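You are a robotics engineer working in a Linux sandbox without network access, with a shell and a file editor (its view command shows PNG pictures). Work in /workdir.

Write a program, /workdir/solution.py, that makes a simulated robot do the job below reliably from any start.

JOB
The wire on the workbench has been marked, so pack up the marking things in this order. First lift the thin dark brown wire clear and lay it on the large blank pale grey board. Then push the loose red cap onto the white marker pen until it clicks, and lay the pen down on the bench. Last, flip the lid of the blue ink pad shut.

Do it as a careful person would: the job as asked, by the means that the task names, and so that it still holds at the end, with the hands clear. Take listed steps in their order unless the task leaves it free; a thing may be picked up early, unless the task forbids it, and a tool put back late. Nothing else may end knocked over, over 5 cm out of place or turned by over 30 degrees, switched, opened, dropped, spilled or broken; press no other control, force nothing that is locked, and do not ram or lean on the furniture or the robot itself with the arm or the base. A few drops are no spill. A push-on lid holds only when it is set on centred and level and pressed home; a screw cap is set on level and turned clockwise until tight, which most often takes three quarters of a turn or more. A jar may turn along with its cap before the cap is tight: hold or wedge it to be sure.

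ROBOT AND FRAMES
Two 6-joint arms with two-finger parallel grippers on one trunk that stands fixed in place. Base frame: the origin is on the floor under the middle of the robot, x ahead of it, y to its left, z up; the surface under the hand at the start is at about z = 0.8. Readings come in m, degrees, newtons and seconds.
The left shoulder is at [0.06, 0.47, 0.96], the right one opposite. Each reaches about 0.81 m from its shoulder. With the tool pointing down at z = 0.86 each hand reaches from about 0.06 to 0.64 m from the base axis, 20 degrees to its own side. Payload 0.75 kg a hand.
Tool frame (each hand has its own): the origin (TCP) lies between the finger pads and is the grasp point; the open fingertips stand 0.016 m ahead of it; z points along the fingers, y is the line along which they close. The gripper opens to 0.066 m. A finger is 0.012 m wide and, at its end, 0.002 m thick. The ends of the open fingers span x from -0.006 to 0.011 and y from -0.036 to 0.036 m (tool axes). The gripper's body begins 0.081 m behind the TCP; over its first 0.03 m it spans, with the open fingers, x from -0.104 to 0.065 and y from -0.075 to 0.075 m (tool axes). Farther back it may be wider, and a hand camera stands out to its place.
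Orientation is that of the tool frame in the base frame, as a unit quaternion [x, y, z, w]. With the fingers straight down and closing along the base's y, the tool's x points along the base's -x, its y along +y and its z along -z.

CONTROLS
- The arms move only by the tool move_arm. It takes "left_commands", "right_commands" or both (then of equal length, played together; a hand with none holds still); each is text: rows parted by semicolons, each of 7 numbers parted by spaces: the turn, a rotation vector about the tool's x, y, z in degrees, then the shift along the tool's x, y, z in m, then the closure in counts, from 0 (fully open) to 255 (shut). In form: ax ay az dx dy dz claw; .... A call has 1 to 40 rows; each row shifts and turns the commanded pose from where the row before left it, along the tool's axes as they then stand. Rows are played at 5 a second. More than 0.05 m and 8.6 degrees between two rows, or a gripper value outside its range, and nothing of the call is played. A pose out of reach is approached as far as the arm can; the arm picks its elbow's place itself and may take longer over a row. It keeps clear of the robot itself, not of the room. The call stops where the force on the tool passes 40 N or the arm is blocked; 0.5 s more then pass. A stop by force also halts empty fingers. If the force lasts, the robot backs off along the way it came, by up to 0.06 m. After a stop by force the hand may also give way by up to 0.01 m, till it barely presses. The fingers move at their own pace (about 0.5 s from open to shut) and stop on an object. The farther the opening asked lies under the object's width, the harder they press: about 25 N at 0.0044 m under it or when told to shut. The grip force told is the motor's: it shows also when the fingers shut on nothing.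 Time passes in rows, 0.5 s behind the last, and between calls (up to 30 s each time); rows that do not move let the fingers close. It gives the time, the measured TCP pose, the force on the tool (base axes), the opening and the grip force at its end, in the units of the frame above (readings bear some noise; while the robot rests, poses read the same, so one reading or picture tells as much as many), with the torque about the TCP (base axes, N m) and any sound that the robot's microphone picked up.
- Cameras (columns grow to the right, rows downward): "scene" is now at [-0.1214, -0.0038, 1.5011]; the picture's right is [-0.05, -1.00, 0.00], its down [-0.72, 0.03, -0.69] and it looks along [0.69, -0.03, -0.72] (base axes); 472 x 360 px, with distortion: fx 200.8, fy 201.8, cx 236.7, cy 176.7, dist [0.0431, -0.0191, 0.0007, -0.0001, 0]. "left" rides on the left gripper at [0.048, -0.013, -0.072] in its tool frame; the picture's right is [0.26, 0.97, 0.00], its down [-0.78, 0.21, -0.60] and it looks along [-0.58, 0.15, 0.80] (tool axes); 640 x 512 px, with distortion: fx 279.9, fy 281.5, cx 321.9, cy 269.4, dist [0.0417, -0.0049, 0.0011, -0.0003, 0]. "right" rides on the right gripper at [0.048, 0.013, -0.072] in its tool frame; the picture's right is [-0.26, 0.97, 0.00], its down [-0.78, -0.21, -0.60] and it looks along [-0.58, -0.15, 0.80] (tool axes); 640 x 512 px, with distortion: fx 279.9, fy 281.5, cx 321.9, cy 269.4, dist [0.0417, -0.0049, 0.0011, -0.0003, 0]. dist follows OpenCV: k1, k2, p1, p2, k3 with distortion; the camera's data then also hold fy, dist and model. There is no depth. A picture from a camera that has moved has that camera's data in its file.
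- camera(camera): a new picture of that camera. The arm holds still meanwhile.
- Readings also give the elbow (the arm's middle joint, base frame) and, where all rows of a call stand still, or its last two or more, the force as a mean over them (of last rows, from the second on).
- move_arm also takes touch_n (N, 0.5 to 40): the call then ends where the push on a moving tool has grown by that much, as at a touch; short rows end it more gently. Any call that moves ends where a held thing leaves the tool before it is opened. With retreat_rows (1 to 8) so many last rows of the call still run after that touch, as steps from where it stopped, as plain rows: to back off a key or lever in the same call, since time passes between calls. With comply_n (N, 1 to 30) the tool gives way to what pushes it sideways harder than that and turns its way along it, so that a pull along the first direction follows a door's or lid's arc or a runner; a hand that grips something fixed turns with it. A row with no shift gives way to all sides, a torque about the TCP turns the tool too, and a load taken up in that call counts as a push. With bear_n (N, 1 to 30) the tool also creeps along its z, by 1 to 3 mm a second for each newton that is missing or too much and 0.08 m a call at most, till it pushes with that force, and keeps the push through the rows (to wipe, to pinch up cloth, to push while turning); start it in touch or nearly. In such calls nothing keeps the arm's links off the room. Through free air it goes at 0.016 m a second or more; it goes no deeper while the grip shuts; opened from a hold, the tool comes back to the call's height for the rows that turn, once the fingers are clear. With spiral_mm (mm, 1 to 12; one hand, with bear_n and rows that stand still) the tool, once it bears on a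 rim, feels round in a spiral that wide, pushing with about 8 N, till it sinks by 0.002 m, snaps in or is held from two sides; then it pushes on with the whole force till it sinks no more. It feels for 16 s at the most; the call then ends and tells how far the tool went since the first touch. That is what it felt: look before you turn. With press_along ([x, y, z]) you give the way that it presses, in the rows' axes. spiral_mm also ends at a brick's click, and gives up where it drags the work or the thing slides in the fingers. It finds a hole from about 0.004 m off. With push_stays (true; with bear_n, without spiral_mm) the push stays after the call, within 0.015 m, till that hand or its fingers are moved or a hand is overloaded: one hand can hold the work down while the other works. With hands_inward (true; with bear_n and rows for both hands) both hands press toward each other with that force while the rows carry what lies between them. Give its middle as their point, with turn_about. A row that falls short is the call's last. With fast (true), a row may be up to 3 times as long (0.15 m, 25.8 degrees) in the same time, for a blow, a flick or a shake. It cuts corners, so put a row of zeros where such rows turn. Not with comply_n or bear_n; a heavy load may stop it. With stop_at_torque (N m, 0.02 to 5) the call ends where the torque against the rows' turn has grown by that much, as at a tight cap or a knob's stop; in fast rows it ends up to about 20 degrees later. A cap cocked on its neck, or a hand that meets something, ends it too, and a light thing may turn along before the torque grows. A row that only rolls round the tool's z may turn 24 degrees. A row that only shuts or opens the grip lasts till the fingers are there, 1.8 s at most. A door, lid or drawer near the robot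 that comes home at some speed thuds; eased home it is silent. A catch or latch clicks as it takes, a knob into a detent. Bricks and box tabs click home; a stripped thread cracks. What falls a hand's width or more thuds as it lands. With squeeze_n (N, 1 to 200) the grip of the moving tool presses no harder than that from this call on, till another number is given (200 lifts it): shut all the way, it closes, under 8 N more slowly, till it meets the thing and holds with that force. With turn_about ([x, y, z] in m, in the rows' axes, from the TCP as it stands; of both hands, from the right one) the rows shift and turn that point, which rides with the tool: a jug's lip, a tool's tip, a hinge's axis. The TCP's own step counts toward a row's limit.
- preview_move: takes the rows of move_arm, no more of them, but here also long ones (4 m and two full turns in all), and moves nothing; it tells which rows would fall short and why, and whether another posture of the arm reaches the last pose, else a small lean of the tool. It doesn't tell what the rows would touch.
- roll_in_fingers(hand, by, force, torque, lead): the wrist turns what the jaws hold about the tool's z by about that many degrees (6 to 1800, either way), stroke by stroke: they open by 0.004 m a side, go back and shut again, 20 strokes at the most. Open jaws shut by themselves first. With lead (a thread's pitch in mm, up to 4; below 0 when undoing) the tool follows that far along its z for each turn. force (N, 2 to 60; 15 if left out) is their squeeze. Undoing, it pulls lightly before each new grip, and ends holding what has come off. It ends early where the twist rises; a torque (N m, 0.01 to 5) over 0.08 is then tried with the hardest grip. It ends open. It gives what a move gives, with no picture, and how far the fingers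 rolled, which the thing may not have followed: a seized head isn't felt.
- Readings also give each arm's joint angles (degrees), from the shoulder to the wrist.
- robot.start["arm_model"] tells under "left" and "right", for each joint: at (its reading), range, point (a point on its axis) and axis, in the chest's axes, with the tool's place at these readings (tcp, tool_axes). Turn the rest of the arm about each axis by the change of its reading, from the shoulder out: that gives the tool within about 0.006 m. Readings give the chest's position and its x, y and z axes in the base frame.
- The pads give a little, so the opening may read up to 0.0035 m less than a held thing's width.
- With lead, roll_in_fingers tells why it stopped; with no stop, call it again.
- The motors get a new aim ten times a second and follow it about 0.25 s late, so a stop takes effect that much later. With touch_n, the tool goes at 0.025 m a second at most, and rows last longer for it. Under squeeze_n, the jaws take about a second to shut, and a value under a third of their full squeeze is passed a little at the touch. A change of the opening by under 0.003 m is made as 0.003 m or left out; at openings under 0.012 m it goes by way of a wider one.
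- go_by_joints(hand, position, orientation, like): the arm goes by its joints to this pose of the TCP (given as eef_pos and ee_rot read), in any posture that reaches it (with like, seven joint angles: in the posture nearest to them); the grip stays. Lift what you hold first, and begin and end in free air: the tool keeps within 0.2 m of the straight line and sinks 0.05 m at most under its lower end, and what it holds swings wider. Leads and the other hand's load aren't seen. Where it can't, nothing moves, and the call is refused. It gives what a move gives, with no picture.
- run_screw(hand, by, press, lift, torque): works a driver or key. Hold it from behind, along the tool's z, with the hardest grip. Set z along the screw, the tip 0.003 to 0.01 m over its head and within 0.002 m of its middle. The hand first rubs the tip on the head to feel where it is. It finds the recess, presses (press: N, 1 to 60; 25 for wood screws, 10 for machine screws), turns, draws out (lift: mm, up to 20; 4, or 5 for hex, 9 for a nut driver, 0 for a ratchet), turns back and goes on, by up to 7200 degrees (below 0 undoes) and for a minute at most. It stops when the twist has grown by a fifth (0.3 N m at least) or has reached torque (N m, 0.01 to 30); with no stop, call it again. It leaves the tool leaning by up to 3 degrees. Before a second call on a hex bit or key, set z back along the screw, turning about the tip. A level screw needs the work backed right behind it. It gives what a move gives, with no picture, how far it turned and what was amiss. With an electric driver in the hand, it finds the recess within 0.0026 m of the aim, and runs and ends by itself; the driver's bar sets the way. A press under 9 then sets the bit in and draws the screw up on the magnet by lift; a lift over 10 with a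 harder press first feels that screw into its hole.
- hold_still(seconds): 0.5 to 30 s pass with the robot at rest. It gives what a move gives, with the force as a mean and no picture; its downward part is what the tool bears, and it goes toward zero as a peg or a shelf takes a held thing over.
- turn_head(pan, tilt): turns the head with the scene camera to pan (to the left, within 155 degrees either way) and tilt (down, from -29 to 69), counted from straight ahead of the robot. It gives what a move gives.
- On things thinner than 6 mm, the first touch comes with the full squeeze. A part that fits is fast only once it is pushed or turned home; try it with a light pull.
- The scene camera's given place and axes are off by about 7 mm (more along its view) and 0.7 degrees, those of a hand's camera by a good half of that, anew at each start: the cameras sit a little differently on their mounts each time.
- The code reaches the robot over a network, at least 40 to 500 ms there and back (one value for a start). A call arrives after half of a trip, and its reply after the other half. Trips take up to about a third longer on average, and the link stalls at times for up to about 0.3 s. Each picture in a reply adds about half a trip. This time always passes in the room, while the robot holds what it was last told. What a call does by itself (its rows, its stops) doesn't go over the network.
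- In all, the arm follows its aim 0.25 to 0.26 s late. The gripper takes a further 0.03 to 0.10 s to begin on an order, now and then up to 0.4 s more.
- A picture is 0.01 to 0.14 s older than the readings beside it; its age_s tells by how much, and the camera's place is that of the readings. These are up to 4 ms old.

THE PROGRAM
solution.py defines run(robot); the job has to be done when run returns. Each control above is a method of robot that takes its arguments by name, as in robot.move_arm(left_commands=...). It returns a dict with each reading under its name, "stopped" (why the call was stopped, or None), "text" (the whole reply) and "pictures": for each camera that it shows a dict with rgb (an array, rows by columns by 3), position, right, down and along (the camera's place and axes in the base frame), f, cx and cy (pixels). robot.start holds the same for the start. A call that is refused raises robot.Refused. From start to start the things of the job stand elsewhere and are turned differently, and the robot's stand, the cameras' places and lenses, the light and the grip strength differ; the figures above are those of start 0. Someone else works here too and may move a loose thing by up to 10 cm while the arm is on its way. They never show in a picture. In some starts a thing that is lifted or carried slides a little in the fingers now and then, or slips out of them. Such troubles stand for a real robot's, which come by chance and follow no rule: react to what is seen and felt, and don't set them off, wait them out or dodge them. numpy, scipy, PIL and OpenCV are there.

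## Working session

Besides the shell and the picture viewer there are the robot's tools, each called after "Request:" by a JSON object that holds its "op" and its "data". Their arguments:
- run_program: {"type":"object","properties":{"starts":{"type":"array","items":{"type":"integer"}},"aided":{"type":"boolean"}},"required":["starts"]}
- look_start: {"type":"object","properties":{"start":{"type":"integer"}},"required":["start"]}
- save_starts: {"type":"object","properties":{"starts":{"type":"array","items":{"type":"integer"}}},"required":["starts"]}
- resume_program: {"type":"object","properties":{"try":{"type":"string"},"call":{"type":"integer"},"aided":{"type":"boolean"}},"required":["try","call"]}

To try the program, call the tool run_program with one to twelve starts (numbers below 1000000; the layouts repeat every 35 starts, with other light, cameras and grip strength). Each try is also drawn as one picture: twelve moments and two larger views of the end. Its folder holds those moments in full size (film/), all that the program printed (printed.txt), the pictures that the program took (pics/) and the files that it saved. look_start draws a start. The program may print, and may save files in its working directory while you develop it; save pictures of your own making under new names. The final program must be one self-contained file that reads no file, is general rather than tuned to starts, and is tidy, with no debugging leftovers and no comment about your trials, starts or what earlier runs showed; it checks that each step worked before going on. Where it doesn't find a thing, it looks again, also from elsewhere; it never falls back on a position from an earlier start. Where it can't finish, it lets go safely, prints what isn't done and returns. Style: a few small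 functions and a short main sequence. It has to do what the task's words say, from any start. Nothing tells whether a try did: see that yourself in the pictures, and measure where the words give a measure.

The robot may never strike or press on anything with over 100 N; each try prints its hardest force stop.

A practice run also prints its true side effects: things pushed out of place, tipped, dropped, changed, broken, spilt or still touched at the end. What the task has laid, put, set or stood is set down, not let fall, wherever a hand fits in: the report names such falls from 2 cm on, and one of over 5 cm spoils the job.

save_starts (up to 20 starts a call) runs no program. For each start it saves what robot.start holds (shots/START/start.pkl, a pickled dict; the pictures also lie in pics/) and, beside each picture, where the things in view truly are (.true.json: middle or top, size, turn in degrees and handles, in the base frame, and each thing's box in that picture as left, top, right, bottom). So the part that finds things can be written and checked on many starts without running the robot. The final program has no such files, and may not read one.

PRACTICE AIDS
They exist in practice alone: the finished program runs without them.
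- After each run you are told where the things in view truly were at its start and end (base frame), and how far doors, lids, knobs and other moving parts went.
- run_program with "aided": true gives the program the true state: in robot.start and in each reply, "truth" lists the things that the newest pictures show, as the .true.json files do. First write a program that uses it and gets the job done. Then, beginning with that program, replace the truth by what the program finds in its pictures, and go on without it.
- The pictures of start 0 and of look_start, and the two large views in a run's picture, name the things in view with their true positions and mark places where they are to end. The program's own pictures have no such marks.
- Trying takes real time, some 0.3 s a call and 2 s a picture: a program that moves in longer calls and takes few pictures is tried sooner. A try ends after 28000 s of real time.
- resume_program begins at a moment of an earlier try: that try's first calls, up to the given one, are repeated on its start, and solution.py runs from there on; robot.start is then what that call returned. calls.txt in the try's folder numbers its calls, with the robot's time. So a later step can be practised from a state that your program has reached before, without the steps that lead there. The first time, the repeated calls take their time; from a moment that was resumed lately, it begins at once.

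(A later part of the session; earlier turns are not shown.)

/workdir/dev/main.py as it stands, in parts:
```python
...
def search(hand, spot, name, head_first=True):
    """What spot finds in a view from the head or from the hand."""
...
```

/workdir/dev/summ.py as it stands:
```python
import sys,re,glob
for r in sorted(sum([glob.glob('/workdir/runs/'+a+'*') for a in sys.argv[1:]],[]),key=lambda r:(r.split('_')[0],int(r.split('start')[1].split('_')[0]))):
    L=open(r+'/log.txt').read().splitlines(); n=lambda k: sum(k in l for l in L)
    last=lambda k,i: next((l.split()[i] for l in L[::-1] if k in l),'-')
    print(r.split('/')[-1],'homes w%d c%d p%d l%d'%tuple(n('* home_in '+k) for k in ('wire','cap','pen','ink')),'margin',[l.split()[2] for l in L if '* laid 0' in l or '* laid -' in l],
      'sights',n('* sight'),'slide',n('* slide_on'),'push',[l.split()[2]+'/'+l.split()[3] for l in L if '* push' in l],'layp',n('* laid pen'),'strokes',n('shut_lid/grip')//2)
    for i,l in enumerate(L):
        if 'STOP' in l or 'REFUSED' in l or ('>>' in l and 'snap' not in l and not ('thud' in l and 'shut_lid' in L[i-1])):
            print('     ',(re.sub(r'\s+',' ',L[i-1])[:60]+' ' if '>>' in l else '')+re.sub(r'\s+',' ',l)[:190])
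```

Request:
{"op": "run_program", "data": {"starts": [105,106,108,110,113,114,116,117]}}

```text
start 105: the program ran to its end; ended at 189 s after 154 calls; force stops 0; side effects: none; picture: runs/022_start105/film.png
truly, at the start (base frame, m): brown wire middle [0.524, -0.032, 0.803]; blank backing board middle [0.574, 0.27, 0.801], turned 164.0 degrees; marker pen middle [0.299, -0.18, 0.809], turned -90.0 degrees; ink pad lid middle [0.427, -0.219, 0.84], turned to 110.1 degrees (shut 0.0, open 179.0); marker cap middle [0.33, -0.05, 0.82], turned -90.0 degrees; staple gun lever middle [0.382, -0.468, 0.811], turned to -0.0 degrees (shut 0.0, open 26.0); staple gun middle [0.426, -0.466, 0.811], turned -73.0 degrees; ink pad middle [0.426, -0.273, 0.807], turned -1.0 degrees; staple magazine middle [0.462, -0.486, 0.811], slid to 0.0003 (shut 0.0, open 0.09); magazine catch middle [0.456, -0.529, 0.811], turned to -0.0 degrees (shut 0.0, open 28.0); board offcut middle [0.493, -0.483, 0.801], turned -90.0 degrees; board offcut middle [0.419, -0.593, 0.776], turned -90.0 degrees; packing tape roll middle [0.411, -0.638, 0.799], turned -90.0 degrees; moulding chip middle [0.458, -0.625, 0.777], turned -90.0 degrees
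truly, at the end (base frame, m): brown wire middle [0.557, 0.285, 0.806]; blank backing board middle [0.573, 0.27, 0.801], turned 164.0 degrees; marker pen middle [0.314, -0.162, 0.809], turned -90.0 degrees; ink pad lid middle [0.424, -0.276, 0.814], turned to -0.0 degrees (shut 0.0, open 179.0); staple gun lever middle [0.382, -0.468, 0.811], turned to -0.0 degrees (shut 0.0, open 26.0); staple gun middle [0.426, -0.466, 0.811], turned -73.0 degrees; magazine catch middle [0.456, -0.529, 0.811], turned to -0.0 degrees (shut 0.0, open 28.0); staple magazine middle [0.462, -0.486, 0.811], slid to 0.0003 (shut 0.0, open 0.09); packing tape roll middle [0.411, -0.638, 0.799], turned -90.0 degrees; board offcut middle [0.419, -0.593, 0.776], turned -90.0 degrees; board offcut middle [0.493, -0.483, 0.801], turned -90.0 degrees; ink pad middle [0.424, -0.276, 0.807], turned -1.0 degrees; staple box middle [0.563, -0.618, 0.789], turned 179.0 degrees; marker cap middle [0.26, -0.162, 0.809], turned 90.0 degrees; foam board strip middle [0.463, -0.773, 0.777], turned -37.0 degrees; foam board strip middle [0.457, -0.789, 0.782], turned -37.0 degrees
truly, parts that move: ink pad lid turns from 0 (shut) to 179 (open) degrees: 110.1 at the start, -0 to 110.1 on the way, -0 at the end; staple gun lever turns from 0 (shut) to 26 (open) degrees: -0 at the start, -0 to -0 on the way, -0 at the end; staple magazine slides from 0 (shut) to 90 (open) mm: 0.3 at the start, 0.3 to 0.3 on the way, 0.3 at the end; magazine catch turns from 0 (shut) to 28 (open) degrees: -0 at the start, -0 to -0 on the way, -0 at the end

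start 106: the program ran to its end; ended at 211 s after 151 calls; force stops 0; side effects: none; picture: runs/022_start106/film.png
truly, at the start (base frame, m): brown wire middle [0.524, -0.032, 0.803]; blank backing board middle [0.41, 0.256, 0.801], turned -159.0 degrees; marker pen middle [0.299, -0.18, 0.809], turned -90.0 degrees; ink pad lid middle [0.583, -0.218, 0.84], turned to 110.1 degrees (shut 0.0, open 179.0); marker cap middle [0.33, -0.05, 0.82], turned -90.0 degrees; ink pad middle [0.553, -0.264, 0.807], turned -33.0 degrees; staple gun middle [0.426, -0.466, 0.811], turned -73.0 degrees; staple gun lever middle [0.382, -0.468, 0.811], turned to -0.0 degrees (shut 0.0, open 26.0); magazine catch middle [0.456, -0.529, 0.811], turned to -0.0 degrees (shut 0.0, open 28.0); board offcut middle [0.419, -0.593, 0.776], turned -90.0 degrees
truly, at the end (base frame, m): brown wire middle [0.403, 0.252, 0.806]; blank backing board middle [0.41, 0.256, 0.801], turned -159.0 degrees; marker pen middle [0.325, -0.18, 0.809], turned -91.0 degrees; ink pad lid middle [0.552, -0.268, 0.824], turned to 15.6 degrees (shut 0.0, open 179.0); staple gun lever middle [0.382, -0.468, 0.811], turned to -0.0 degrees (shut 0.0, open 26.0); staple gun middle [0.426, -0.466, 0.811], turned -73.0 degrees; magazine catch middle [0.456, -0.529, 0.811], turned to -0.0 degrees (shut 0.0, open 28.0); staple magazine middle [0.462, -0.486, 0.811], slid to 0.0003 (shut 0.0, open 0.09); packing tape roll middle [0.411, -0.638, 0.799], turned -90.0 degrees; board offcut middle [0.419, -0.593, 0.776], turned -90.0 degrees; board offcut middle [0.493, -0.483, 0.801], turned -90.0 degrees; staple box middle [0.563, -0.618, 0.789], turned 179.0 degrees; marker cap middle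 [0.271, -0.179, 0.809], turned 89.0 degrees; foam board strip middle [0.463, -0.773, 0.777], turned -37.0 degrees; ink pad middle [0.551, -0.27, 0.807], turned -30.0 degrees; foam board strip middle [0.457, -0.789, 0.782], turned -37.0 degrees
truly, parts that move: ink pad lid turns from 0 (shut) to 179 (open) degrees: 110.1 at the start, 15.6 to 110.1 on the way, 15.6 at the end; staple gun lever turns from 0 (shut) to 26 (open) degrees: -0 at the start, -0 to -0 on the way, -0 at the end; magazine catch turns from 0 (shut) to 28 (open) degrees: -0 at the start, -0 to -0 on the way, -0 at the end; staple magazine slides from 0 (shut) to 90 (open) mm: 0.3 at the start, 0.3 to 0.3 on the way, 0.3 at the end

start 108: the program ran to its end; ended at 195 s after 145 calls; force stops 0; side effects: none; picture: runs/022_start108/film.png
truly, at the start (base frame, m): brown wire middle [0.524, -0.032, 0.803]; blank backing board middle [0.503, 0.234, 0.801], turned -158.0 degrees; marker pen middle [0.299, -0.18, 0.809], turned -90.0 degrees; ink pad lid middle [0.624, -0.306, 0.84], turned to 110.1 degrees (shut 0.0, open 179.0); marker cap middle [0.33, -0.05, 0.82], turned -90.0 degrees; staple gun lever middle [0.382, -0.468, 0.811], turned to -0.0 degrees (shut 0.0, open 26.0); staple gun middle [0.426, -0.466, 0.811], turned -73.0 degrees; board offcut middle [0.493, -0.483, 0.801], turned -90.0 degrees; magazine catch middle [0.456, -0.529, 0.811], turned to -0.0 degrees (shut 0.0, open 28.0); ink pad middle [0.6, -0.355, 0.807], turned -26.0 degrees; board offcut middle [0.419, -0.593, 0.776], turned -90.0 degrees; packing tape roll middle [0.411, -0.638, 0.799], turned -90.0 degrees
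truly, at the end (base frame, m): brown wire middle [0.49, 0.23, 0.806]; blank backing board middle [0.498, 0.243, 0.801], turned -158.0 degrees; marker pen middle [0.325, -0.18, 0.809], turned -91.0 degrees; ink pad lid middle [0.595, -0.373, 0.814], turned to -0.0 degrees (shut 0.0, open 179.0); staple gun lever middle [0.382, -0.468, 0.811], turned to -0.0 degrees (shut 0.0, open 26.0); staple gun middle [0.426, -0.466, 0.811], turned -73.0 degrees; magazine catch middle [0.456, -0.529, 0.811], turned to -0.0 degrees (shut 0.0, open 28.0); staple magazine middle [0.462, -0.486, 0.811], slid to 0.0003 (shut 0.0, open 0.09); packing tape roll middle [0.411, -0.638, 0.799], turned -90.0 degrees; board offcut middle [0.419, -0.593, 0.776], turned -90.0 degrees; board offcut middle [0.493, -0.483, 0.801], turned -90.0 degrees; marker cap middle [0.271, -0.18, 0.809], turned 89.0 degrees; staple box middle [0.563, -0.618, 0.789], turned 179.0 degrees; ink pad middle [0.595, -0.373, 0.807], turned -18.0 degrees; foam board strip middle [0.463, -0.773, 0.777], turned -37.0 degrees; foam board strip middle [0.457, -0.789, 0.782], turned -37.0 degrees
truly, parts that move: ink pad lid turns from 0 (shut) to 179 (open) degrees: 110.1 at the start, -0 to 111.3 on the way, -0 at the end; staple gun lever turns from 0 (shut) to 26 (open) degrees: -0 at the start, -0 to -0 on the way, -0 at the end; magazine catch turns from 0 (shut) to 28 (open) degrees: -0 at the start, -0 to -0 on the way, -0 at the end; staple magazine slides from 0 (shut) to 90 (open) mm: 0.3 at the start, 0.3 to 0.3 on the way, 0.3 at the end

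start 110: the program ran to its end; ended at 226 s after 157 calls; force stops 0; side effects: none; picture: runs/022_start110/film.png
truly, at the start (base frame, m): brown wire middle [0.574, -0.032, 0.803]; blank backing board middle [0.59, 0.268, 0.801], turned -105.0 degrees; marker pen middle [0.349, -0.18, 0.809], turned -90.0 degrees; ink pad lid middle [0.54, -0.284, 0.84], turned to 110.1 degrees (shut 0.0, open 179.0); marker cap middle [0.38, -0.05, 0.82], turned -90.0 degrees; staple gun middle [0.476, -0.466, 0.811], turned -73.0 degrees; staple gun lever middle [0.432, -0.468, 0.811], turned to -0.0 degrees (shut 0.0, open 26.0); staple magazine middle [0.512, -0.486, 0.811], slid to 0.0003 (shut 0.0, open 0.09); board offcut middle [0.543, -0.483, 0.801], turned -90.0 degrees; magazine catch middle [0.506, -0.529, 0.811], turned to -0.0 degrees (shut 0.0, open 28.0); ink pad middle [0.594, -0.276, 0.807], turned 98.0 degrees; board offcut middle [0.469, -0.593, 0.776], turned -90.0 degrees; packing tape roll middle [0.461, -0.638, 0.799], turned -90.0 degrees; moulding chip middle [0.508, -0.625, 0.777], turned -90.0 degrees; staple box middle [0.613, -0.618, 0.789], turned 179.0 degrees; moulding length middle [0.715, -0.549, 0.782], turned -1.0 degrees
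truly, at the end (base frame, m): brown wire middle [0.593, 0.287, 0.806]; blank backing board middle [0.598, 0.265, 0.801], turned -105.0 degrees; marker pen middle [0.374, -0.181, 0.809], turned -90.0 degrees; ink pad lid middle [0.596, -0.276, 0.814], turned to -0.0 degrees (shut 0.0, open 179.0); staple gun lever middle [0.432, -0.468, 0.811], turned to -0.0 degrees (shut 0.0, open 26.0); staple gun middle [0.476, -0.466, 0.811], turned -73.0 degrees; magazine catch middle [0.506, -0.529, 0.811], turned to -0.0 degrees (shut 0.0, open 28.0); staple magazine middle [0.512, -0.486, 0.811], slid to 0.0003 (shut 0.0, open 0.09); packing tape roll middle [0.461, -0.638, 0.799], turned -90.0 degrees; board offcut middle [0.469, -0.593, 0.776], turned -90.0 degrees; board offcut middle [0.543, -0.483, 0.801], turned -90.0 degrees; marker cap middle [0.32, -0.18, 0.809], turned 90.0 degrees; staple box middle [0.613, -0.618, 0.789], turned 179.0 degrees; foam board strip middle [0.513, -0.773, 0.777], turned -37.0 degrees; foam board strip middle [0.472, -0.81, 0.782], turned -37.0 degrees; foam board strip middle [0.507, -0.789, 0.782], turned -37.0 degrees
truly, parts that move: ink pad lid turns from 0 (shut) to 179 (open) degrees: 110.1 at the start, -0 to 110.1 on the way, -0 at the end; staple gun lever turns from 0 (shut) to 26 (open) degrees: -0 at the start, -0 to -0 on the way, -0 at the end; staple magazine slides from 0 (shut) to 90 (open) mm: 0.3 at the start, 0.3 to 0.3 on the way, 0.3 at the end; magazine catch turns from 0 (shut) to 28 (open) degrees: -0 at the start, -0 to -0 on the way, -0 at the end

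start 113: the program ran to its end; ended at 177 s after 148 calls; force stops 0; side effects: none; picture: runs/022_start113/film.png
truly, at the start (base frame, m): brown wire middle [0.524, -0.032, 0.803]; blank backing board middle [0.617, 0.273, 0.801], turned 33.0 degrees; marker pen middle [0.299, -0.18, 0.809], turned -90.0 degrees; ink pad lid middle [0.519, -0.375, 0.84], turned to 110.1 degrees (shut 0.0, open 179.0); staple gun middle [0.426, -0.466, 0.811], turned -73.0 degrees; staple gun lever middle [0.382, -0.468, 0.811], turned to -0.0 degrees (shut 0.0, open 26.0); marker cap middle [0.33, -0.05, 0.82], turned -90.0 degrees; staple magazine middle [0.462, -0.486, 0.811], slid to 0.0003 (shut 0.0, open 0.09); magazine catch middle [0.456, -0.529, 0.811], turned to -0.0 degrees (shut 0.0, open 28.0); board offcut middle [0.493, -0.483, 0.801], turned -90.0 degrees; ink pad middle [0.573, -0.376, 0.807], turned 88.0 degrees; board offcut middle [0.419, -0.593, 0.776], turned -90.0 degrees; packing tape roll middle [0.411, -0.638, 0.799], turned -90.0 degrees; moulding chip middle [0.458, -0.625, 0.777], turned -90.0 degrees; staple box middle [0.563, -0.618, 0.789], turned 179.0 degrees; moulding length middle [0.665, -0.549, 0.782], turned -1.0 degrees
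truly, at the end (base frame, m): brown wire middle [0.621, 0.257, 0.806]; blank backing board middle [0.621, 0.264, 0.801], turned 33.0 degrees; marker pen middle [0.323, -0.18, 0.809], turned -91.0 degrees; ink pad lid middle [0.573, -0.379, 0.814], turned to -0.0 degrees (shut 0.0, open 179.0); staple gun lever middle [0.382, -0.468, 0.811], turned to -0.0 degrees (shut 0.0, open 26.0); staple gun middle [0.426, -0.466, 0.811], turned -73.0 degrees; magazine catch middle [0.456, -0.529, 0.811], turned to -0.0 degrees (shut 0.0, open 28.0); staple magazine middle [0.462, -0.486, 0.811], slid to 0.0003 (shut 0.0, open 0.09); packing tape roll middle [0.411, -0.638, 0.799], turned -90.0 degrees; board offcut middle [0.419, -0.593, 0.776], turned -90.0 degrees; board offcut middle [0.493, -0.483, 0.801], turned -90.0 degrees; staple box middle [0.563, -0.618, 0.789], turned 179.0 degrees; ink pad middle [0.573, -0.379, 0.807], turned 89.0 degrees; marker cap middle [0.269, -0.179, 0.809], turned 89.0 degrees; foam board strip middle [0.463, -0.773, 0.777], turned -37.0 degrees; foam board strip middle [0.457, -0.789, 0.782], turned -37.0 degrees
truly, parts that move: ink pad lid turns from 0 (shut) to 179 (open) degrees: 110.1 at the start, -0 to 110.1 on the way, -0 at the end; staple gun lever turns from 0 (shut) to 26 (open) degrees: -0 at the start, -0 to -0 on the way, -0 at the end; staple magazine slides from 0 (shut) to 90 (open) mm: 0.3 at the start, 0.3 to 0.3 on the way, 0.3 at the end; magazine catch turns from 0 (shut) to 28 (open) degrees: -0 at the start, -0 to -0 on the way, -0 at the end

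start 114: the program ran to its end; ended at 198 s after 148 calls; force stops 0; side effects: none; picture: runs/022_start114/film.png
truly, at the start (base frame, m): brown wire middle [0.524, -0.032, 0.803]; blank backing board middle [0.582, 0.289, 0.801], turned 67.0 degrees; marker pen middle [0.299, -0.18, 0.809], turned -90.0 degrees; ink pad lid middle [0.435, -0.253, 0.84], turned to 110.1 degrees (shut 0.0, open 179.0); marker cap middle [0.33, -0.05, 0.82], turned -90.0 degrees; ink pad middle [0.486, -0.234, 0.807], turned 110.0 degrees; staple gun middle [0.426, -0.466, 0.811], turned -73.0 degrees; staple gun lever middle [0.382, -0.468, 0.811], turned to -0.0 degrees (shut 0.0, open 26.0); staple magazine middle [0.462, -0.486, 0.811], slid to 0.0003 (shut 0.0, open 0.09); board offcut middle [0.493, -0.483, 0.801], turned -90.0 degrees; magazine catch middle [0.456, -0.529, 0.811], turned to -0.0 degrees (shut 0.0, open 28.0)
truly, at the end (base frame, m): brown wire middle [0.594, 0.309, 0.806]; blank backing board middle [0.589, 0.286, 0.801], turned 67.0 degrees; marker pen middle [0.321, -0.175, 0.809], turned -90.0 degrees; ink pad lid middle [0.488, -0.235, 0.814], turned to -0.0 degrees (shut 0.0, open 179.0); staple gun lever middle [0.382, -0.468, 0.811], turned to -0.0 degrees (shut 0.0, open 26.0); staple gun middle [0.426, -0.466, 0.811], turned -73.0 degrees; magazine catch middle [0.456, -0.529, 0.811], turned to -0.0 degrees (shut 0.0, open 28.0); staple magazine middle [0.462, -0.486, 0.811], slid to 0.0003 (shut 0.0, open 0.09); packing tape roll middle [0.411, -0.638, 0.799], turned -90.0 degrees; board offcut middle [0.419, -0.593, 0.776], turned -90.0 degrees; board offcut middle [0.493, -0.483, 0.801], turned -90.0 degrees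; staple box middle [0.563, -0.618, 0.789], turned 179.0 degrees; marker cap middle [0.267, -0.175, 0.809], turned 90.0 degrees; ink pad middle [0.488, -0.235, 0.807], turned 110.0 degrees; foam board strip middle [0.463, -0.773, 0.777], turned -37.0 degrees; foam board strip middle [0.457, -0.789, 0.782], turned -37.0 degrees
truly, parts that move: ink pad lid turns from 0 (shut) to 179 (open) degrees: 110.1 at the start, -0 to 110.1 on the way, -0 at the end; staple gun lever turns from 0 (shut) to 26 (open) degrees: -0 at the start, -0 to -0 on the way, -0 at the end; staple magazine slides from 0 (shut) to 90 (open) mm: 0.3 at the start, 0.3 to 0.3 on the way, 0.3 at the end; magazine catch turns from 0 (shut) to 28 (open) degrees: -0 at the start, -0 to -0 on the way, -0 at the end

start 116: the program ran to its end; ended at 210 s after 151 calls; force stops 0; side effects: none; picture: runs/022_start116/film.png
truly, at the start (base frame, m): brown wire middle [0.524, 0.018, 0.803]; blank backing board middle [0.582, 0.382, 0.801], turned 94.0 degrees; marker pen middle [0.299, -0.13, 0.809], turned -90.0 degrees; ink pad lid middle [0.547, -0.224, 0.84], turned to 110.1 degrees (shut 0.0, open 179.0); marker cap middle [0.33, 0.0, 0.82], turned -90.0 degrees; staple gun middle [0.426, -0.416, 0.811], turned -73.0 degrees; staple magazine middle [0.462, -0.436, 0.811], slid to 0.0003 (shut 0.0, open 0.09); staple gun lever middle [0.382, -0.418, 0.811], turned to -0.0 degrees (shut 0.0, open 26.0); board offcut middle [0.493, -0.433, 0.801], turned -90.0 degrees; ink pad middle [0.571, -0.273, 0.807], turned 26.0 degrees; magazine catch middle [0.456, -0.479, 0.811], turned to -0.0 degrees (shut 0.0, open 28.0); board offcut middle [0.419, -0.543, 0.776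], turned -90.0 degrees; packing tape roll middle [0.411, -0.588, 0.799], turned -90.0 degrees; moulding chip middle [0.458, -0.575, 0.777], turned -90.0 degrees; staple box middle [0.563, -0.568, 0.789], turned 179.0 degrees; moulding length middle [0.665, -0.499, 0.782], turned -1.0 degrees
truly, at the end (base frame, m): brown wire middle [0.575, 0.405, 0.806]; blank backing board middle [0.573, 0.381, 0.801], turned 94.0 degrees; marker pen middle [0.322, -0.135, 0.809], turned 90.0 degrees; ink pad lid middle [0.575, -0.283, 0.814], turned to -0.0 degrees (shut 0.0, open 179.0); staple gun lever middle [0.382, -0.418, 0.811], turned to -0.0 degrees (shut 0.0, open 26.0); packing tape roll middle [0.411, -0.588, 0.799], turned -90.0 degrees; staple gun middle [0.426, -0.416, 0.811], turned -73.0 degrees; magazine catch middle [0.456, -0.479, 0.811], turned to -0.0 degrees (shut 0.0, open 28.0); board offcut middle [0.419, -0.543, 0.776], turned -90.0 degrees; staple magazine middle [0.462, -0.436, 0.811], slid to 0.0003 (shut 0.0, open 0.09); board offcut middle [0.493, -0.433, 0.801], turned -90.0 degrees; staple box middle [0.563, -0.568, 0.789], turned 179.0 degrees; foam board strip middle [0.463, -0.723, 0.777], turned -37.0 degrees; foam board strip middle [0.422, -0.76, 0.782], turned -37.0 degrees; foam board strip middle [0.457, -0.739, 0.782], turned -37.0 degrees; foam board strip middle [0.443, -0.758, 0.777], turned -37.0 degrees
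truly, parts that move: ink pad lid turns from 0 (shut) to 179 (open) degrees: 110.1 at the start, -0 to 110.1 on the way, -0 at the end; staple magazine slides from 0 (shut) to 90 (open) mm: 0.3 at the start, 0.3 to 0.3 on the way, 0.3 at the end; staple gun lever turns from 0 (shut) to 26 (open) degrees: -0 at the start, -0 to -0 on the way, -0 at the end; magazine catch turns from 0 (shut) to 28 (open) degrees: -0 at the start, -0 to -0 on the way, -0 at the end

start 117: the program ran to its end; ended at 264 s after 180 calls; force stops 0; side effects: none; picture: runs/022_start117/film.png
truly, at the start (base frame, m): brown wire middle [0.524, -0.032, 0.803]; blank backing board middle [0.417, 0.272, 0.801], turned -114.0 degrees; marker pen middle [0.299, -0.18, 0.809], turned -90.0 degrees; ink pad lid middle [0.558, -0.182, 0.84], turned to 110.1 degrees (shut 0.0, open 179.0); marker cap middle [0.33, -0.05, 0.82], turned -90.0 degrees; ink pad middle [0.532, -0.23, 0.807], turned -28.0 degrees; staple gun middle [0.426, -0.466, 0.811], turned -73.0 degrees; staple gun lever middle [0.382, -0.468, 0.811], turned to -0.0 degrees (shut 0.0, open 26.0)
truly, at the end (base frame, m): brown wire middle [0.422, 0.284, 0.806]; blank backing board middle [0.414, 0.273, 0.801], turned -114.0 degrees; marker pen middle [0.323, -0.179, 0.809], turned -90.0 degrees; ink pad lid middle [0.531, -0.232, 0.825], turned to 16.9 degrees (shut 0.0, open 179.0); staple gun lever middle [0.382, -0.468, 0.811], turned to -0.0 degrees (shut 0.0, open 26.0); staple gun middle [0.426, -0.466, 0.811], turned -73.0 degrees; magazine catch middle [0.456, -0.529, 0.811], turned to -0.0 degrees (shut 0.0, open 28.0); staple magazine middle [0.462, -0.486, 0.811], slid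 to 0.0003 (shut 0.0, open 0.09); packing tape roll middle [0.411, -0.638, 0.799], turned -90.0 degrees; board offcut middle [0.419, -0.593, 0.776], turned -90.0 degrees; board offcut middle [0.493, -0.483, 0.801], turned -90.0 degrees; staple box middle [0.563, -0.618, 0.789], turned 179.0 degrees; marker cap middle [0.269, -0.18, 0.809], turned 90.0 degrees; foam board strip middle [0.463, -0.773, 0.777], turned -37.0 degrees; foam board strip middle [0.457, -0.789, 0.782], turned -37.0 degrees; foam board strip middle [0.422, -0.81, 0.782], turned -37.0 degrees
truly, parts that move: ink pad lid turns from 0 (shut) to 179 (open) degrees: 110.1 at the start, 16.9 to 110.1 on the way, 16.9 at the end; staple gun lever turns from 0 (shut) to 26 (open) degrees: -0 at the start, -0 to -0 on the way, -0 at the end; staple magazine slides from 0 (shut) to 90 (open) mm: 0.3 at the start, 0.3 to 0.3 on the way, 0.3 at the end; magazine catch turns from 0 (shut) to 28 (open) degrees: -0 at the start, -0 to -0 on the way, -0 at the end
```

```bash
cd /workdir; python3 dev/summ.py 022; for s in 106 117; do echo == $s; cat runs/022_start$s/printed.txt | tail -3; awk '/\* stroke/{k=NR} {a[NR]=$0} END{for(i=NR-32;i<=NR;i++) print a[i]}' runs/022_start$s/log.txt | cut -c1-200; done
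```

```text
022_start105 homes w2 c2 p2 l2 margin ['0.0344'] sights 4 slide 4 push ['8/-26.8000'] layp 1 strokes 1
022_start106 homes w2 c2 p2 l2 margin ['0.0495'] sights 5 slide 3 push ['8/-25.1000', '12/-26.6000'] layp 1 strokes 1
022_start108 homes w2 c2 p2 l2 margin ['0.0563'] sights 4 slide 3 push ['8/-25.5000', '12/-26.3000', '16/-26.2000'] layp 1 strokes 1
022_start110 homes w2 c2 p2 l2 margin ['0.0592'] sights 6 slide 3 push ['8/-25.5000', '12/-26.6000'] layp 1 strokes 1
022_start113 homes w2 c2 p2 l2 margin ['0.0581'] sights 4 slide 4 push ['8/-27.1000'] layp 1 strokes 1
022_start114 homes w2 c2 p2 l2 margin ['0.0386'] sights 4 slide 4 push ['8/-25.4000', '12/-26.3000'] layp 1 strokes 1
022_start116 homes w2 c2 p2 l2 margin ['0.0351'] sights 4 slide 3 push ['8/-25.1000', '12/-26.4000'] layp 1 strokes 1
022_start117 homes w2 c2 p2 l2 margin ['0.0462'] sights 9 slide 3 push ['8/-23.4000'] layp 1 strokes 1
== 106
#133 PIC 33 right attempt/shut_lid/home_in/look
    * find_pad 0.9196 0.3869 [p[ 0.5573 -0.2631  0.8   ] z[0. 0. 1.]] -30.0000 110 {} {}
    * stroke 0.9834 [p[ 0.6107 -0.1646  0.8542] z[ 0.285  0.119 -0.951]] [ 30.  52.   0.  48.  -2.  62. 151.]
    * home_in ink pad 0.0400 [p[ 0.5661 -0.2507  0.9   ] z[ 0.286  0.118 -0.951]] [p[ 0.5648 -0.2502  0.9   ] z[ 0.285  0.119 -0.951]]
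    * stroke 0.9834 [p[ 0.6107 -0.1646  0.8542] z[ 0.285  0.119 -0.951]] [ 30.  52.   0.  48.  -2.  62. 151.]
#134 t184.8 attempt/shut_lid/grip  R [ 0.5545 -0.2566  0.9359] F[-3. -1.  1.] o0.0000 g26 
#135 t186.6 attempt/shut_lid/go  R [ 0.6082 -0.1696  0.9202] F[-26. -16.  -5.] o0.0000 g26 
#136 t187.5 attempt/shut_lid/go  R [ 0.6115 -0.1641  0.923 ] F[-29. -17.  -5.] o0.0000 g26 
#137 t190.0 attempt/shut_lid  R [ 0.5974 -0.1849  0.8414] F[25. 15. -3.] o0.0000 g26 
    * tip [-0.0016  0.0553  0.018 ]
#138 t191.8 attempt/shut_lid/go  R [ 0.5908 -0.1994  0.8673] F[23. 12. -3.] o0.0000 g26 
    * tip [0.0002 0.04   0.0441]
#139 t193.1 attempt/shut_lid/go  R [ 0.5838 -0.2114  0.8749] F[23. 11. -2.] o0.0000 g26 
    * tip [0.0001 0.026  0.0517]
#140 t194.4 attempt/shut_lid/go  R [ 0.5749 -0.225   0.8793] F[21. 11. -2.] o0.0000 g26 
    * tip [-0.0008  0.0098  0.0561]
#141 t195.8 attempt/shut_lid/go  R [ 0.5689 -0.2381  0.8817] F[20. 11. -2.] o0.0000 g26 
    * tip [ 0.0006 -0.0045  0.0585]
#142 t197.1 attempt/shut_lid/go  R [ 0.5598 -0.2528  0.8761] F[19.  9. -1.] o0.0000 g26 
    * tip [ 0.0001 -0.0218  0.0529]
#143 t198.5 attempt/shut_lid/go  R [ 0.5523 -0.2652  0.8609] F[18.  9. -2.] o0.0000 g26 
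    * tip [-0.0003 -0.0363  0.0377]
#144 t199.8 attempt/shut_lid/go  R [ 0.549  -0.2725  0.8487] F[17.  8. -2.] o0.0000 g26 
    * tip [ 0.0006 -0.0442  0.0255]
#145 t201.8 shut_lid/touch_down/press  R [ 0.5523 -0.2718  0.8473] F[7. 4. 4.] o0.0000 g25 
#146 t202.7 shut_lid/touch_down/go  R [ 0.5521 -0.2719  0.8469] F[4. 2. 2.] o0.0000 g26 
#147 t204.7 attempt/shut_lid/go  R [ 0.5485 -0.2731  0.9156] F[-2. -0. -9.] o0.0000 g26 
#148 t206.0 attempt/shut_lid/grip  R [ 0.5494 -0.2734  0.9171] F[-2. -1. -9.] o0.0659 g0 
#149 t207.3 attempt/shut_lid/go  R [ 0.5491 -0.2736  0.9759] F[-1. -1. -9.] o0.0659 g0 
#150 PIC 34 right attempt/shut_lid/look
    * find_pad 0.9514 0.0025 [p[ 0.5561 -0.2701  0.8   ] z[0. 0. 1.]] -28.0000 0 {} {}
    * stroke 0.8653 [p[ 0.606  -0.1695  0.8542] z[ 0.287  0.116 -0.951]] [ 30.  50.   0.  52.  -3.  60. 149.]
#151 t211.2 clear_hands/park/travel  R [ 0.2827 -0.4998  1.0159] F[12.  0.  3.] o0.0659 g0 
== 117
#162 PIC 41 right attempt/shut_lid/home_in/look
    * find_pad 0.9327 0.3987 [p[ 0.5285 -0.2309  0.8   ] z[0. 0. 1.]] -30.0000 110 {} {}
    * stroke 0.8147 [p[ 0.5828 -0.1323  0.8545] z[ 0.231  0.118 -0.966]] [ 33.  53.   0.  47.  -2.  66. 154.]
    * home_in ink pad 0.0400 [p[ 0.5315 -0.2178  0.9   ] z[ 0.23   0.118 -0.966]] [p[ 0.536  -0.2179  0.9   ] z[ 0.231  0.118 -0.966]]
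    * stroke 0.8147 [p[ 0.5828 -0.1323  0.8545] z[ 0.231  0.118 -0.966]] [ 33.  53.   0.  47.  -2.  66. 154.]
#163 t234.2 attempt/shut_lid/grip  R [ 0.5229 -0.2231  0.9382] F[3. 1. 5.] o0.0000 g20 
#164 t236.2 attempt/shut_lid/go  R [ 0.582  -0.1357  0.9178] F[-26. -17.  -5.] o0.0000 g20 
#165 t237.3 attempt/shut_lid/go  R [ 0.5837 -0.1314  0.9239] F[-28. -19.  -6.] o0.0000 g20 
#166 t240.0 attempt/shut_lid  R [ 0.5679 -0.152   0.8393] F[25. 17. -3.] o0.0000 g20 
    * tip [-0.0032  0.055   0.0157]
#167 t242.0 attempt/shut_lid/go  R [ 0.5621 -0.1672  0.8687] F[23. 15. -2.] o0.0000 g19 
    * tip [-0.0004  0.0394  0.0453]
#168 t243.5 attempt/shut_lid/go  R [ 0.5557 -0.1794  0.8755] F[22. 14. -2.] o0.0000 g20 
    * tip [0.0001 0.0257 0.0521]
#169 t245.0 attempt/shut_lid/go  R [ 0.5482 -0.1932  0.88  ] F[21. 13. -2.] o0.0000 g20 
    * tip [0.0005 0.01   0.0566]
#170 t246.5 attempt/shut_lid/go  R [ 0.5404 -0.2066  0.8813] F[21. 12. -2.] o0.0000 g20 
    * tip [ 0.0004 -0.0055  0.0579]
#171 t248.0 attempt/shut_lid/go  R [ 0.5305 -0.2201  0.8748] F[18. 11. -2.] o0.0000 g20 
    * tip [-0.0015 -0.0222  0.0513]
#172 t249.5 attempt/shut_lid/go  R [ 0.5251 -0.233   0.8628] F[18. 10. -4.] o0.0000 g19 
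    * tip [ 0.0004 -0.0361  0.0393]
#173 t251.0 attempt/shut_lid/go  R [ 0.5212 -0.2406  0.8486] F[15.  9. -1.] o0.0000 g19 
    * tip [ 0.001  -0.0445  0.0252]
#174 t253.2 shut_lid/touch_down/press  R [ 0.5241 -0.2393  0.8474] F[6. 5. 5.] o0.0000 g19 
#175 t254.3 shut_lid/touch_down/go  R [ 0.524  -0.2395  0.8471] F[-2.  0.  0.] o0.0000 g19 
#176 t256.4 attempt/shut_lid/go  R [ 0.5205 -0.242   0.916 ] F[ -1.  -1. -10.] o0.0000 g19 
#177 t257.9 attempt/shut_lid/grip  R [ 0.5214 -0.2408  0.9189] F[12.  6. -4.] o0.0657 g0 
#178 t259.4 attempt/shut_lid/go  R [ 0.5202 -0.242   0.9772] F[-0. -1. -9.] o0.0657 g0 
#179 PIC 42 right attempt/shut_lid/look
    * find_pad 0.9570 0.0031 [p[ 0.5258 -0.2344  0.8   ] z[0. 0. 1.]] -26.0000 0 {} {}
    * stroke 0.6389 [p[ 0.5729 -0.132   0.8545] z[ 0.231  0.117 -0.966]] [ 34.  50.   0.  51.  -2.  64. 151.]
#180 t263.7 clear_hands/park/travel  R [ 0.283  -0.4998  1.0156] F[13. -0.  2.] o0.0657 g0 
```

View /workdir/runs/022_start106/film.png

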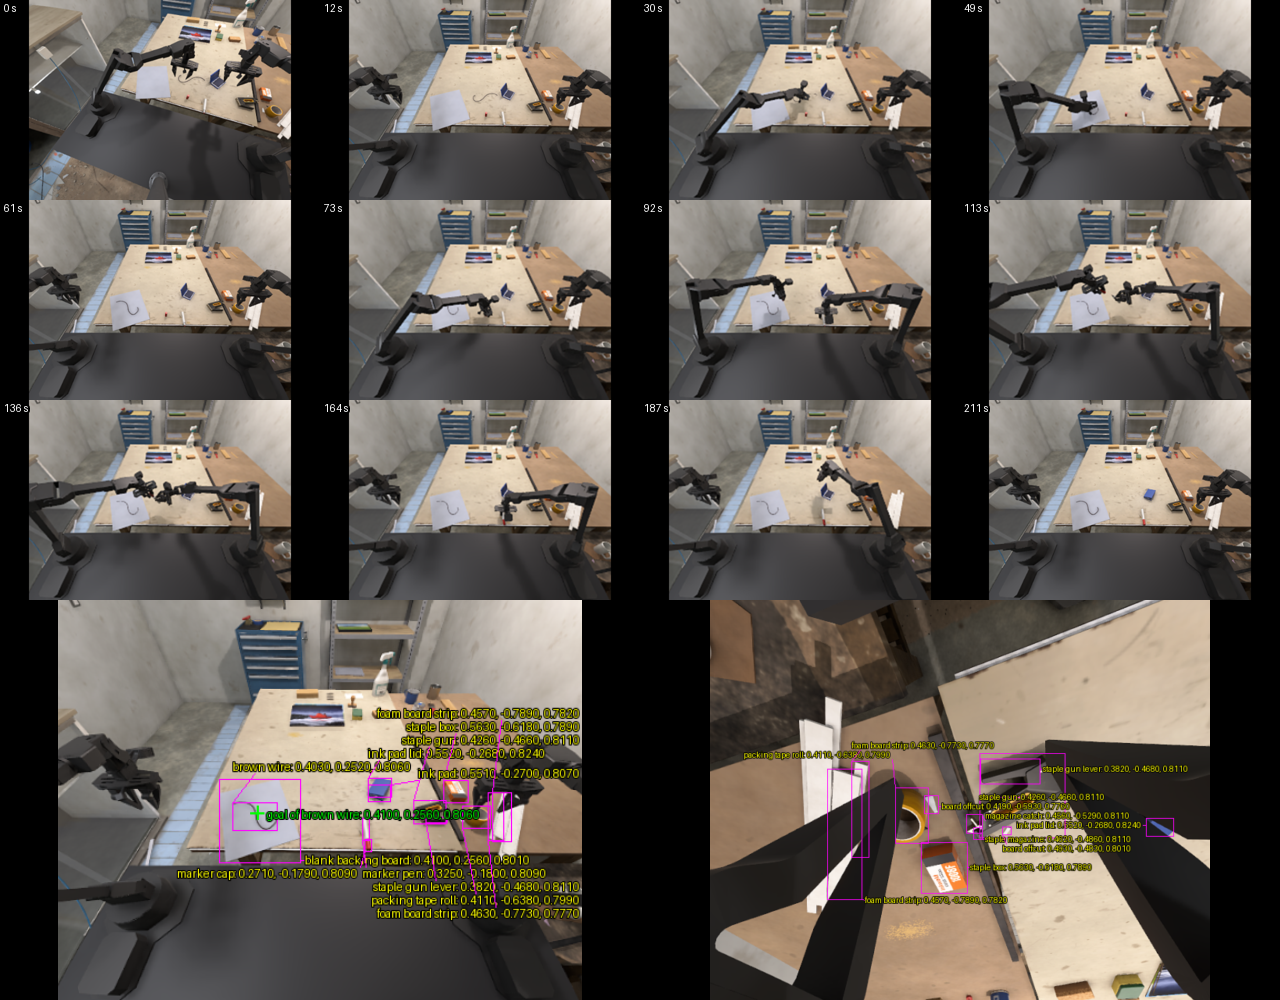

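```bash
cd /workdir; for s in 022_start105 022_start108 022_start110 022_start113 022_start114 022_start116 021_start45 021_start76 021_start77; do echo == $s; grep -A40 'shut_lid  R' runs/$s/log.txt | grep -v -e stroke | awk '/tip/{n++} n>=6' | head -12 | cut -c1-130 | grep -v -e 'grip' -e PIC -e find_pad| sed 's/attempt.shut_lid//' | head -9; done
```

```text
== 022_start105
    * tip [-0.     -0.0217  0.0506]
#143 t171.7 /go  R [ 0.4236 -0.2758  0.8622] F[16. 10. -4.] o0.0000 g26 
    * tip [-0.0006 -0.0357  0.0382]
#144 t172.9 /go  R [ 0.4276 -0.284   0.8567] F[7. 4. 3.] o0.0000 g26 
    * tip [ 0.0037 -0.0438  0.0327]
#145 t174.7 shut_lid/touch_down/press  R [ 0.4288 -0.2839  0.852 ] F[3. 2. 7.] o0.0000 g26 
#146 t176.5 shut_lid/touch_down/press  R [ 0.4285 -0.2841  0.8428] F[4. 2. 6.] o0.0000 g26 
#147 t178.3 shut_lid/touch_down/press  R [ 0.429  -0.2843  0.8326] F[3. 3. 7.] o0.0000 g26 
#148 t180.2 shut_lid/touch_down/press  R [ 0.4296 -0.2839  0.832 ] F[-1.  0.  8.] o0.0000 g25 
== 022_start108
    * tip [ 0.0011 -0.0211  0.0513]
#134 t177.8 /go  R [ 0.5958 -0.3616  0.8618] F[20.  6. -4.] o0.0000 g23 
    * tip [-0.0004 -0.0366  0.0383]
#135 t179.1 /go  R [ 0.595  -0.3693  0.852 ] F[16.  3. -1.] o0.0000 g22 
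    * tip [ 0.0014 -0.0441  0.0286]
#136 t180.9 shut_lid/touch_down/press  R [ 0.5977 -0.3692  0.8493] F[5. 2. 5.] o0.0000 g22 
#137 t182.8 shut_lid/touch_down/press  R [ 0.5985 -0.3695  0.8357] F[2. 2. 6.] o0.0000 g22 
#138 t184.6 shut_lid/touch_down/press  R [ 0.6005 -0.3691  0.8294] F[-1.  1. 10.] o0.0000 g22 
      >> heard: thud
== 022_start110
    * tip [-0.0006 -0.0228  0.0511]
#147 t208.9 /go  R [ 0.5914 -0.2849  0.8622] F[-25.  -8.  -1.] o0.0000 g24 
    * tip [ 0.0011 -0.0356  0.0382]
#148 t210.3 /go  R [ 0.6016 -0.2844  0.847 ] F[-27.  -9.   0.] o0.0000 g23 
    * tip [ 0.0008 -0.0456  0.023 ]
#149 t212.3 shut_lid/touch_down/press  R [ 0.6046 -0.2837  0.8344] F[5. 2. 6.] o0.0000 g24 
#150 t214.3 shut_lid/touch_down/press  R [ 0.6052 -0.2835  0.832 ] F[-4. -1.  7.] o0.0000 g24 
      >> heard: thud
#151 t216.3 shut_lid/touch_down/press  R [ 0.6052 -0.2835  0.8322] F[2. 0. 8.] o0.0000 g24 
== 022_start113
    * tip [ 0.0006 -0.0225  0.0516]
#138 t162.4 /go  R [ 0.566  -0.376   0.8618] F[-23.  -4.   0.] o0.0000 g16 
    * tip [-0.0005 -0.0361  0.0378]
#139 t163.6 /go  R [ 0.5738 -0.3777  0.8461] F[-21.  -4.   2.] o0.0000 g17 
    * tip [-0.0013 -0.0439  0.0221]
#140 t165.3 shut_lid/touch_down/press  R [ 0.5786 -0.3772  0.8358] F[4. 1. 7.] o0.0000 g17 
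#141 t167.1 shut_lid/touch_down/press  R [ 0.5801 -0.3772  0.8325] F[ 7.  2. 11.] o0.0000 g17 
      >> heard: thud
#142 t168.9 shut_lid/touch_down/press  R [ 0.5802 -0.3772  0.8326] F[4. 1. 9.] o0.0000 g18 
== 022_start114
    * tip [ 0.0016 -0.0222  0.05  ]
#138 t182.5 /go  R [ 0.4807 -0.2312  0.8616] F[-15.  -8.   2.] o0.0000 g26 
    * tip [-0.0002 -0.0343  0.0376]
#139 t183.8 /go  R [ 0.4916 -0.2275  0.8466] F[-17.  -9.   3.] o0.0000 g25 
    * tip [-0.0001 -0.046   0.0226]
#140 t185.7 shut_lid/touch_down/press  R [ 0.4954 -0.2254  0.8376] F[0. 0. 5.] o0.0000 g26 
#141 t187.6 shut_lid/touch_down/press  R [ 0.4965 -0.225   0.8325] F[ 6.  4. 13.] o0.0000 g26 
      >> heard: thud
#142 t189.5 shut_lid/touch_down/press  R [ 0.4965 -0.225   0.8327] F[3. 3. 8.] o0.0000 g26 
== 022_start116
    * tip [-0.0017 -0.0226  0.0529]
#141 t192.8 /go  R [ 0.5711 -0.2728  0.8619] F[-20.  -7.   2.] o0.0000 g22 
    * tip [-0.0006 -0.036   0.0379]
#142 t194.2 /go  R [ 0.5775 -0.2788  0.8464] F[-20.  -8.   1.] o0.0000 g22 
    * tip [ 0.0014 -0.0447  0.0224]
#143 t196.1 shut_lid/touch_down/press  R [ 0.5819 -0.2779  0.8348] F[6. 3. 6.] o0.0000 g22 
#144 t198.0 shut_lid/touch_down/press  R [ 0.5823 -0.2781  0.8317] F[-3. -0.  6.] o0.0000 g22 
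      >> heard: thud
#145 t199.9 shut_lid/touch_down/press  R [ 0.5823 -0.278   0.8318] F[2. 0. 9.] o0.0000 g22 
== 021_start45
    * tip [ 0.0007 -0.0216  0.0513]
#154 t207.0 /go  R [ 0.5002 -0.1184  0.8621] F[-20. -16.  -2.] o0.0000 g17 
    * tip [-0.0012 -0.0368  0.0381]
#155 t208.2 /go  R [ 0.5054 -0.1157  0.8458] F[-19. -15.   1.] o0.0000 g18 
    * tip [-0.0004 -0.0425  0.0218]
#156 t210.2 shut_lid/touch_down/press  R [ 0.5093 -0.1129  0.8331] F[12.  9.  9.] o0.0000 g18 
      >> heard: thud
#157 t212.0 shut_lid/touch_down/press  R [ 0.5094 -0.1129  0.8331] F[2. 1. 8.] o0.0000 g17 
#158 t212.9 shut_lid/touch_down/go  R [ 0.5094 -0.1129  0.8331] F[11.  9.  8.] o0.0000 g18 
== 021_start76
    * tip [ 0.0009 -0.022   0.0504]
#254 t405.8 /go  R [ 0.4814 -0.2991  0.8628] F[-13.  -6.   2.] o0.0000 g18 
    * tip [ 0.0005 -0.0347  0.0388]
#255 t407.3 /go  R [ 0.487  -0.2898  0.8466] F[-12.  -5.   3.] o0.0000 g18 
    * tip [-0.0002 -0.0457  0.0226]
#256 t409.4 shut_lid/touch_down/press  R [ 0.4897 -0.2884  0.8368] F[-4. -1.  6.] o0.0000 g18 
#257 t411.4 shut_lid/touch_down/press  R [ 0.4918 -0.2875  0.8318] F[-1. -1. 12.] o0.0000 g17 
      >> heard: thud
#258 t413.5 shut_lid/touch_down/press  R [ 0.4919 -0.2875  0.8318] F[-3. -1.  7.] o0.0000 g17 
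== 021_start77
    * tip [ 0.0023 -0.0219  0.0499]
#140 t164.9 /go  R [ 0.5938 -0.2583  0.8624] F[-24.  -8.  -0.] o0.0000 g17 
    * tip [-0.0024 -0.0361  0.0385]
#141 t166.1 /go  R [ 0.6025 -0.2611  0.8459] F[-23.  -9.   1.] o0.0000 g17 
    * tip [ 0.0003 -0.0449  0.022 ]
#142 t167.9 shut_lid/touch_down/press  R [ 0.6063 -0.2598  0.8331] F[6. 3. 6.] o0.0000 g16 
#143 t169.7 shut_lid/touch_down/press  R [ 0.6077 -0.2594  0.8317] F[-7. -3.  8.] o0.0000 g17 
      >> heard: thud
#144 t170.4 shut_lid/touch_down/go  R [ 0.6077 -0.2594  0.8317] F[6. 2. 8.] o0.0000 g16 
```

```bash
cd /workdir; cat dev/mont.py | head -30; cat dev/t_pad2.py; ls runs/022_start106 | head -50
```

```text
import sys,pickle,glob,numpy as np,cv2
# mont.py cols scale files...
cols=int(sys.argv[1]); sc=float(sys.argv[2]); fs=sys.argv[3:]
ims=[]
for f in fs:
    im=pickle.load(open(f,'rb'))['pic']['rgb'][...,::-1].copy() if f.endswith('pkl') else cv2.imread(f)
    c=np.zeros((512,640,3),np.uint8); 
    if im.shape[0]>512 or im.shape[1]>640:
        k=min(512/im.shape[0],640/im.shape[1]); im=cv2.resize(im,None,fx=k,fy=k,interpolation=cv2.INTER_AREA)
    c[:im.shape[0],:im.shape[1]]=im
    c=cv2.resize(c,None,fx=sc,fy=sc,interpolation=cv2.INTER_AREA if sc<1 else cv2.INTER_CUBIC)
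    cv2.putText(c,'/'.join(f.split('/')[-2:])[-36:-4],(3,14),0,0.45,(0,255,255),1); ims.append(c)
while len(ims)%cols: ims.append(ims[0]*0)
cv2.imwrite('/workdir/dev/m.png',np.vstack([np.hstack(ims[i:i+cols]) for i in range(0,len(ims),cols)]))
from replay import *
for r in sorted(glob.glob('../runs/0[12][16]_*')):
    g=sorted(glob.glob(r+'/*_right_shut_lid.pkl'))
    if not g: continue
    p=find_pad(View(load(sorted(glob.glob(r+'/*scene*'))[0])['pic']),None); out=[]
    fs=sorted(glob.glob(r+'/*.pkl')); k=max(i for i,f in enumerate(fs) if 'scene' in f)
    for f in fs[k:]:
        M.dbg=lambda *a: out.append('%s %.2f f%.2f y%d l%d'%(f.split('_')[-2][:4],a[1],a[2],a[4],a[5]))
        find_pad(View(load(f)['pic']),p,LID_ANGLES)
    M.dbg=lambda *a:0
    print(r[8:],'%d'%bearing(p.pose.R[:,0]),' | '.join(out))
001_right_calibrate.pkl
002_left_calibrate.pkl
003_scene_overview.pkl
004_scene_overview.pkl
005_left_home_in.pkl
006_left_home_in.pkl
007_scene_move_wire.pkl
008_scene_overview.pkl
009_scene_overview.pkl
010_scene_overview.pkl
011_left_home_in.pkl
012_left_home_in.pkl
013_scene_overview.pkl
014_right_home_in.pkl
015_right_home_in.pkl
016_left_feel.pkl
017_right_feel.pkl
018_left_sight.pkl
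019_right_sight.pkl
020_left_sight.pkl
021_right_sight.pkl
022_left_sight.pkl
023_right_sight.pkl
024_left_sight.pkl
025_right_sight.pkl
026_left_sight.pkl
027_right_sight.pkl
028_scene_overview.pkl
029_right_feel.pkl
030_right_lay_pen.pkl
031_scene_overview.pkl
032_right_home_in.pkl
033_right_home_in.pkl
034_right_shut_lid.pkl
calls.txt
film
film.png
log.txt
pics
printed.txt
solution.py
```

```bash
cd /workdir; cat > dev/t_touch.py <<'E'
import glob,re,sys
for r in sorted(sum([glob.glob('/workdir/runs/'+a+'*') for a in sys.argv[1:]],[])):
    L=open(r+'/log.txt').read().splitlines(); out=[]; cur=[]
    for i,l in enumerate(L):
        m=re.search(r'#\d+ t\S+ (\S+)\s+[LR] \[\s*(\S+)\s+(\S+)\s+([\d.]+)\s*\]',l)
        if not m: continue
        if 'touch_down/press' in l:
            if not cur: cur=[m.group(1).split('/')[0][:6],'%.0f'%(1000*(z-.8))]
            cur.append('%.1f'%(1000*(float(m.group(4))-.8)))
        elif cur: out.append(' '.join(cur)); cur=[]
        z=float(m.group(4))
    print(r[-7:],' | '.join(out))
E
python3 dev/t_touch.py 021 022
```

```text
start45 pick_u 27 27.3 | move_w 42 34.5 27.8 21.0 14.7 14.6 | pick_u 25 19.6 17.0 17.0 | lay_pe 31 25.6 19.3 16.7 16.7 | shut_l 46 33.1 33.1
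start51 pick_u 27 16.9 16.8 | move_w 31 25.7 23.2 23.0 | pick_u 23 18.6 16.2 16.2 | lay_pe 29 24.3 19.2 17.5 | shut_l 47 40.5 32.5 32.1
start76 pick_u 27 17.5 17.4 | move_w 32 21.2 17.2 17.0 | pick_u 25 20.7 16.1 16.0 | lay_pe 31 25.8 19.7 16.1 16.1 | pick_u 25 20.0 16.0 16.0 | lay_pe 30 24.6 18.8 15.7 15.7 | pick_u 26 19.9 15.9 15.9 | lay_pe 31 24.4 18.9 15.6 15.6 | pick_u 26 20.9 16.1 16.1 | lay_pe 31 24.9 19.1 15.6 15.6 | shut_l 47 36.8 31.8 31.8
start77 pick_u 26 14.4 14.3 | move_w 32 20.0 19.2 | pick_u 22 17.6 16.8 | lay_pe 30 24.2 18.5 16.5 16.5 | shut_l 46 33.1 31.7
tart105 pick_u 26 17.6 17.6 | move_w 30 22.4 22.4 | pick_u 25 19.8 17.0 17.0 | lay_pe 29 24.1 18.6 17.3 | shut_l 57 52.0 42.8 32.6 32.0
tart106 pick_u 26 20.6 20.6 | move_w 34 29.3 22.8 20.2 20.2 | pick_u 26 20.4 15.9 15.9 | lay_pe 30 24.5 18.5 16.1 15.9 | shut_l 49 47.3
tart108 pick_u 28 18.9 18.9 | move_w 34 24.8 24.2 | pick_u 26 20.0 15.5 15.5 | lay_pe 33 26.6 20.4 16.8 16.7 | shut_l 52 49.3 35.7 29.4 29.3
tart110 pick_u 31 24.0 23.9 | move_w 38 24.4 23.0 | pick_u 27 20.6 15.9 15.9 | lay_pe 31 23.9 18.2 15.2 15.2 | shut_l 47 34.4 32.0 32.2
tart113 pick_u 27 18.1 18.1 | move_w 32 20.2 19.8 | pick_u 26 20.3 17.8 17.8 | lay_pe 33 26.9 21.3 20.5 | shut_l 46 35.8 32.5 32.6
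tart114 pick_u 26 22.1 22.2 | move_w 41 29.9 23.8 23.8 | pick_u 26 20.0 17.5 17.5 | lay_pe 29 22.8 17.1 17.1 | shut_l 47 37.6 32.5 32.7
tart116 pick_u 26 14.9 14.7 | move_w 29 19.1 18.8 | pick_u 27 20.1 15.9 15.9 | lay_pe 32 25.5 20.1 19.6 | shut_l 46 34.8 31.7 31.8
tart117 pick_u 27 17.8 17.7 | move_w 33 27.8 27.6 | pick_u 24 20.6 17.0 17.0 | lay_pe 35 28.0 22.8 20.7 19.8 | shut_l 49 47.4
```

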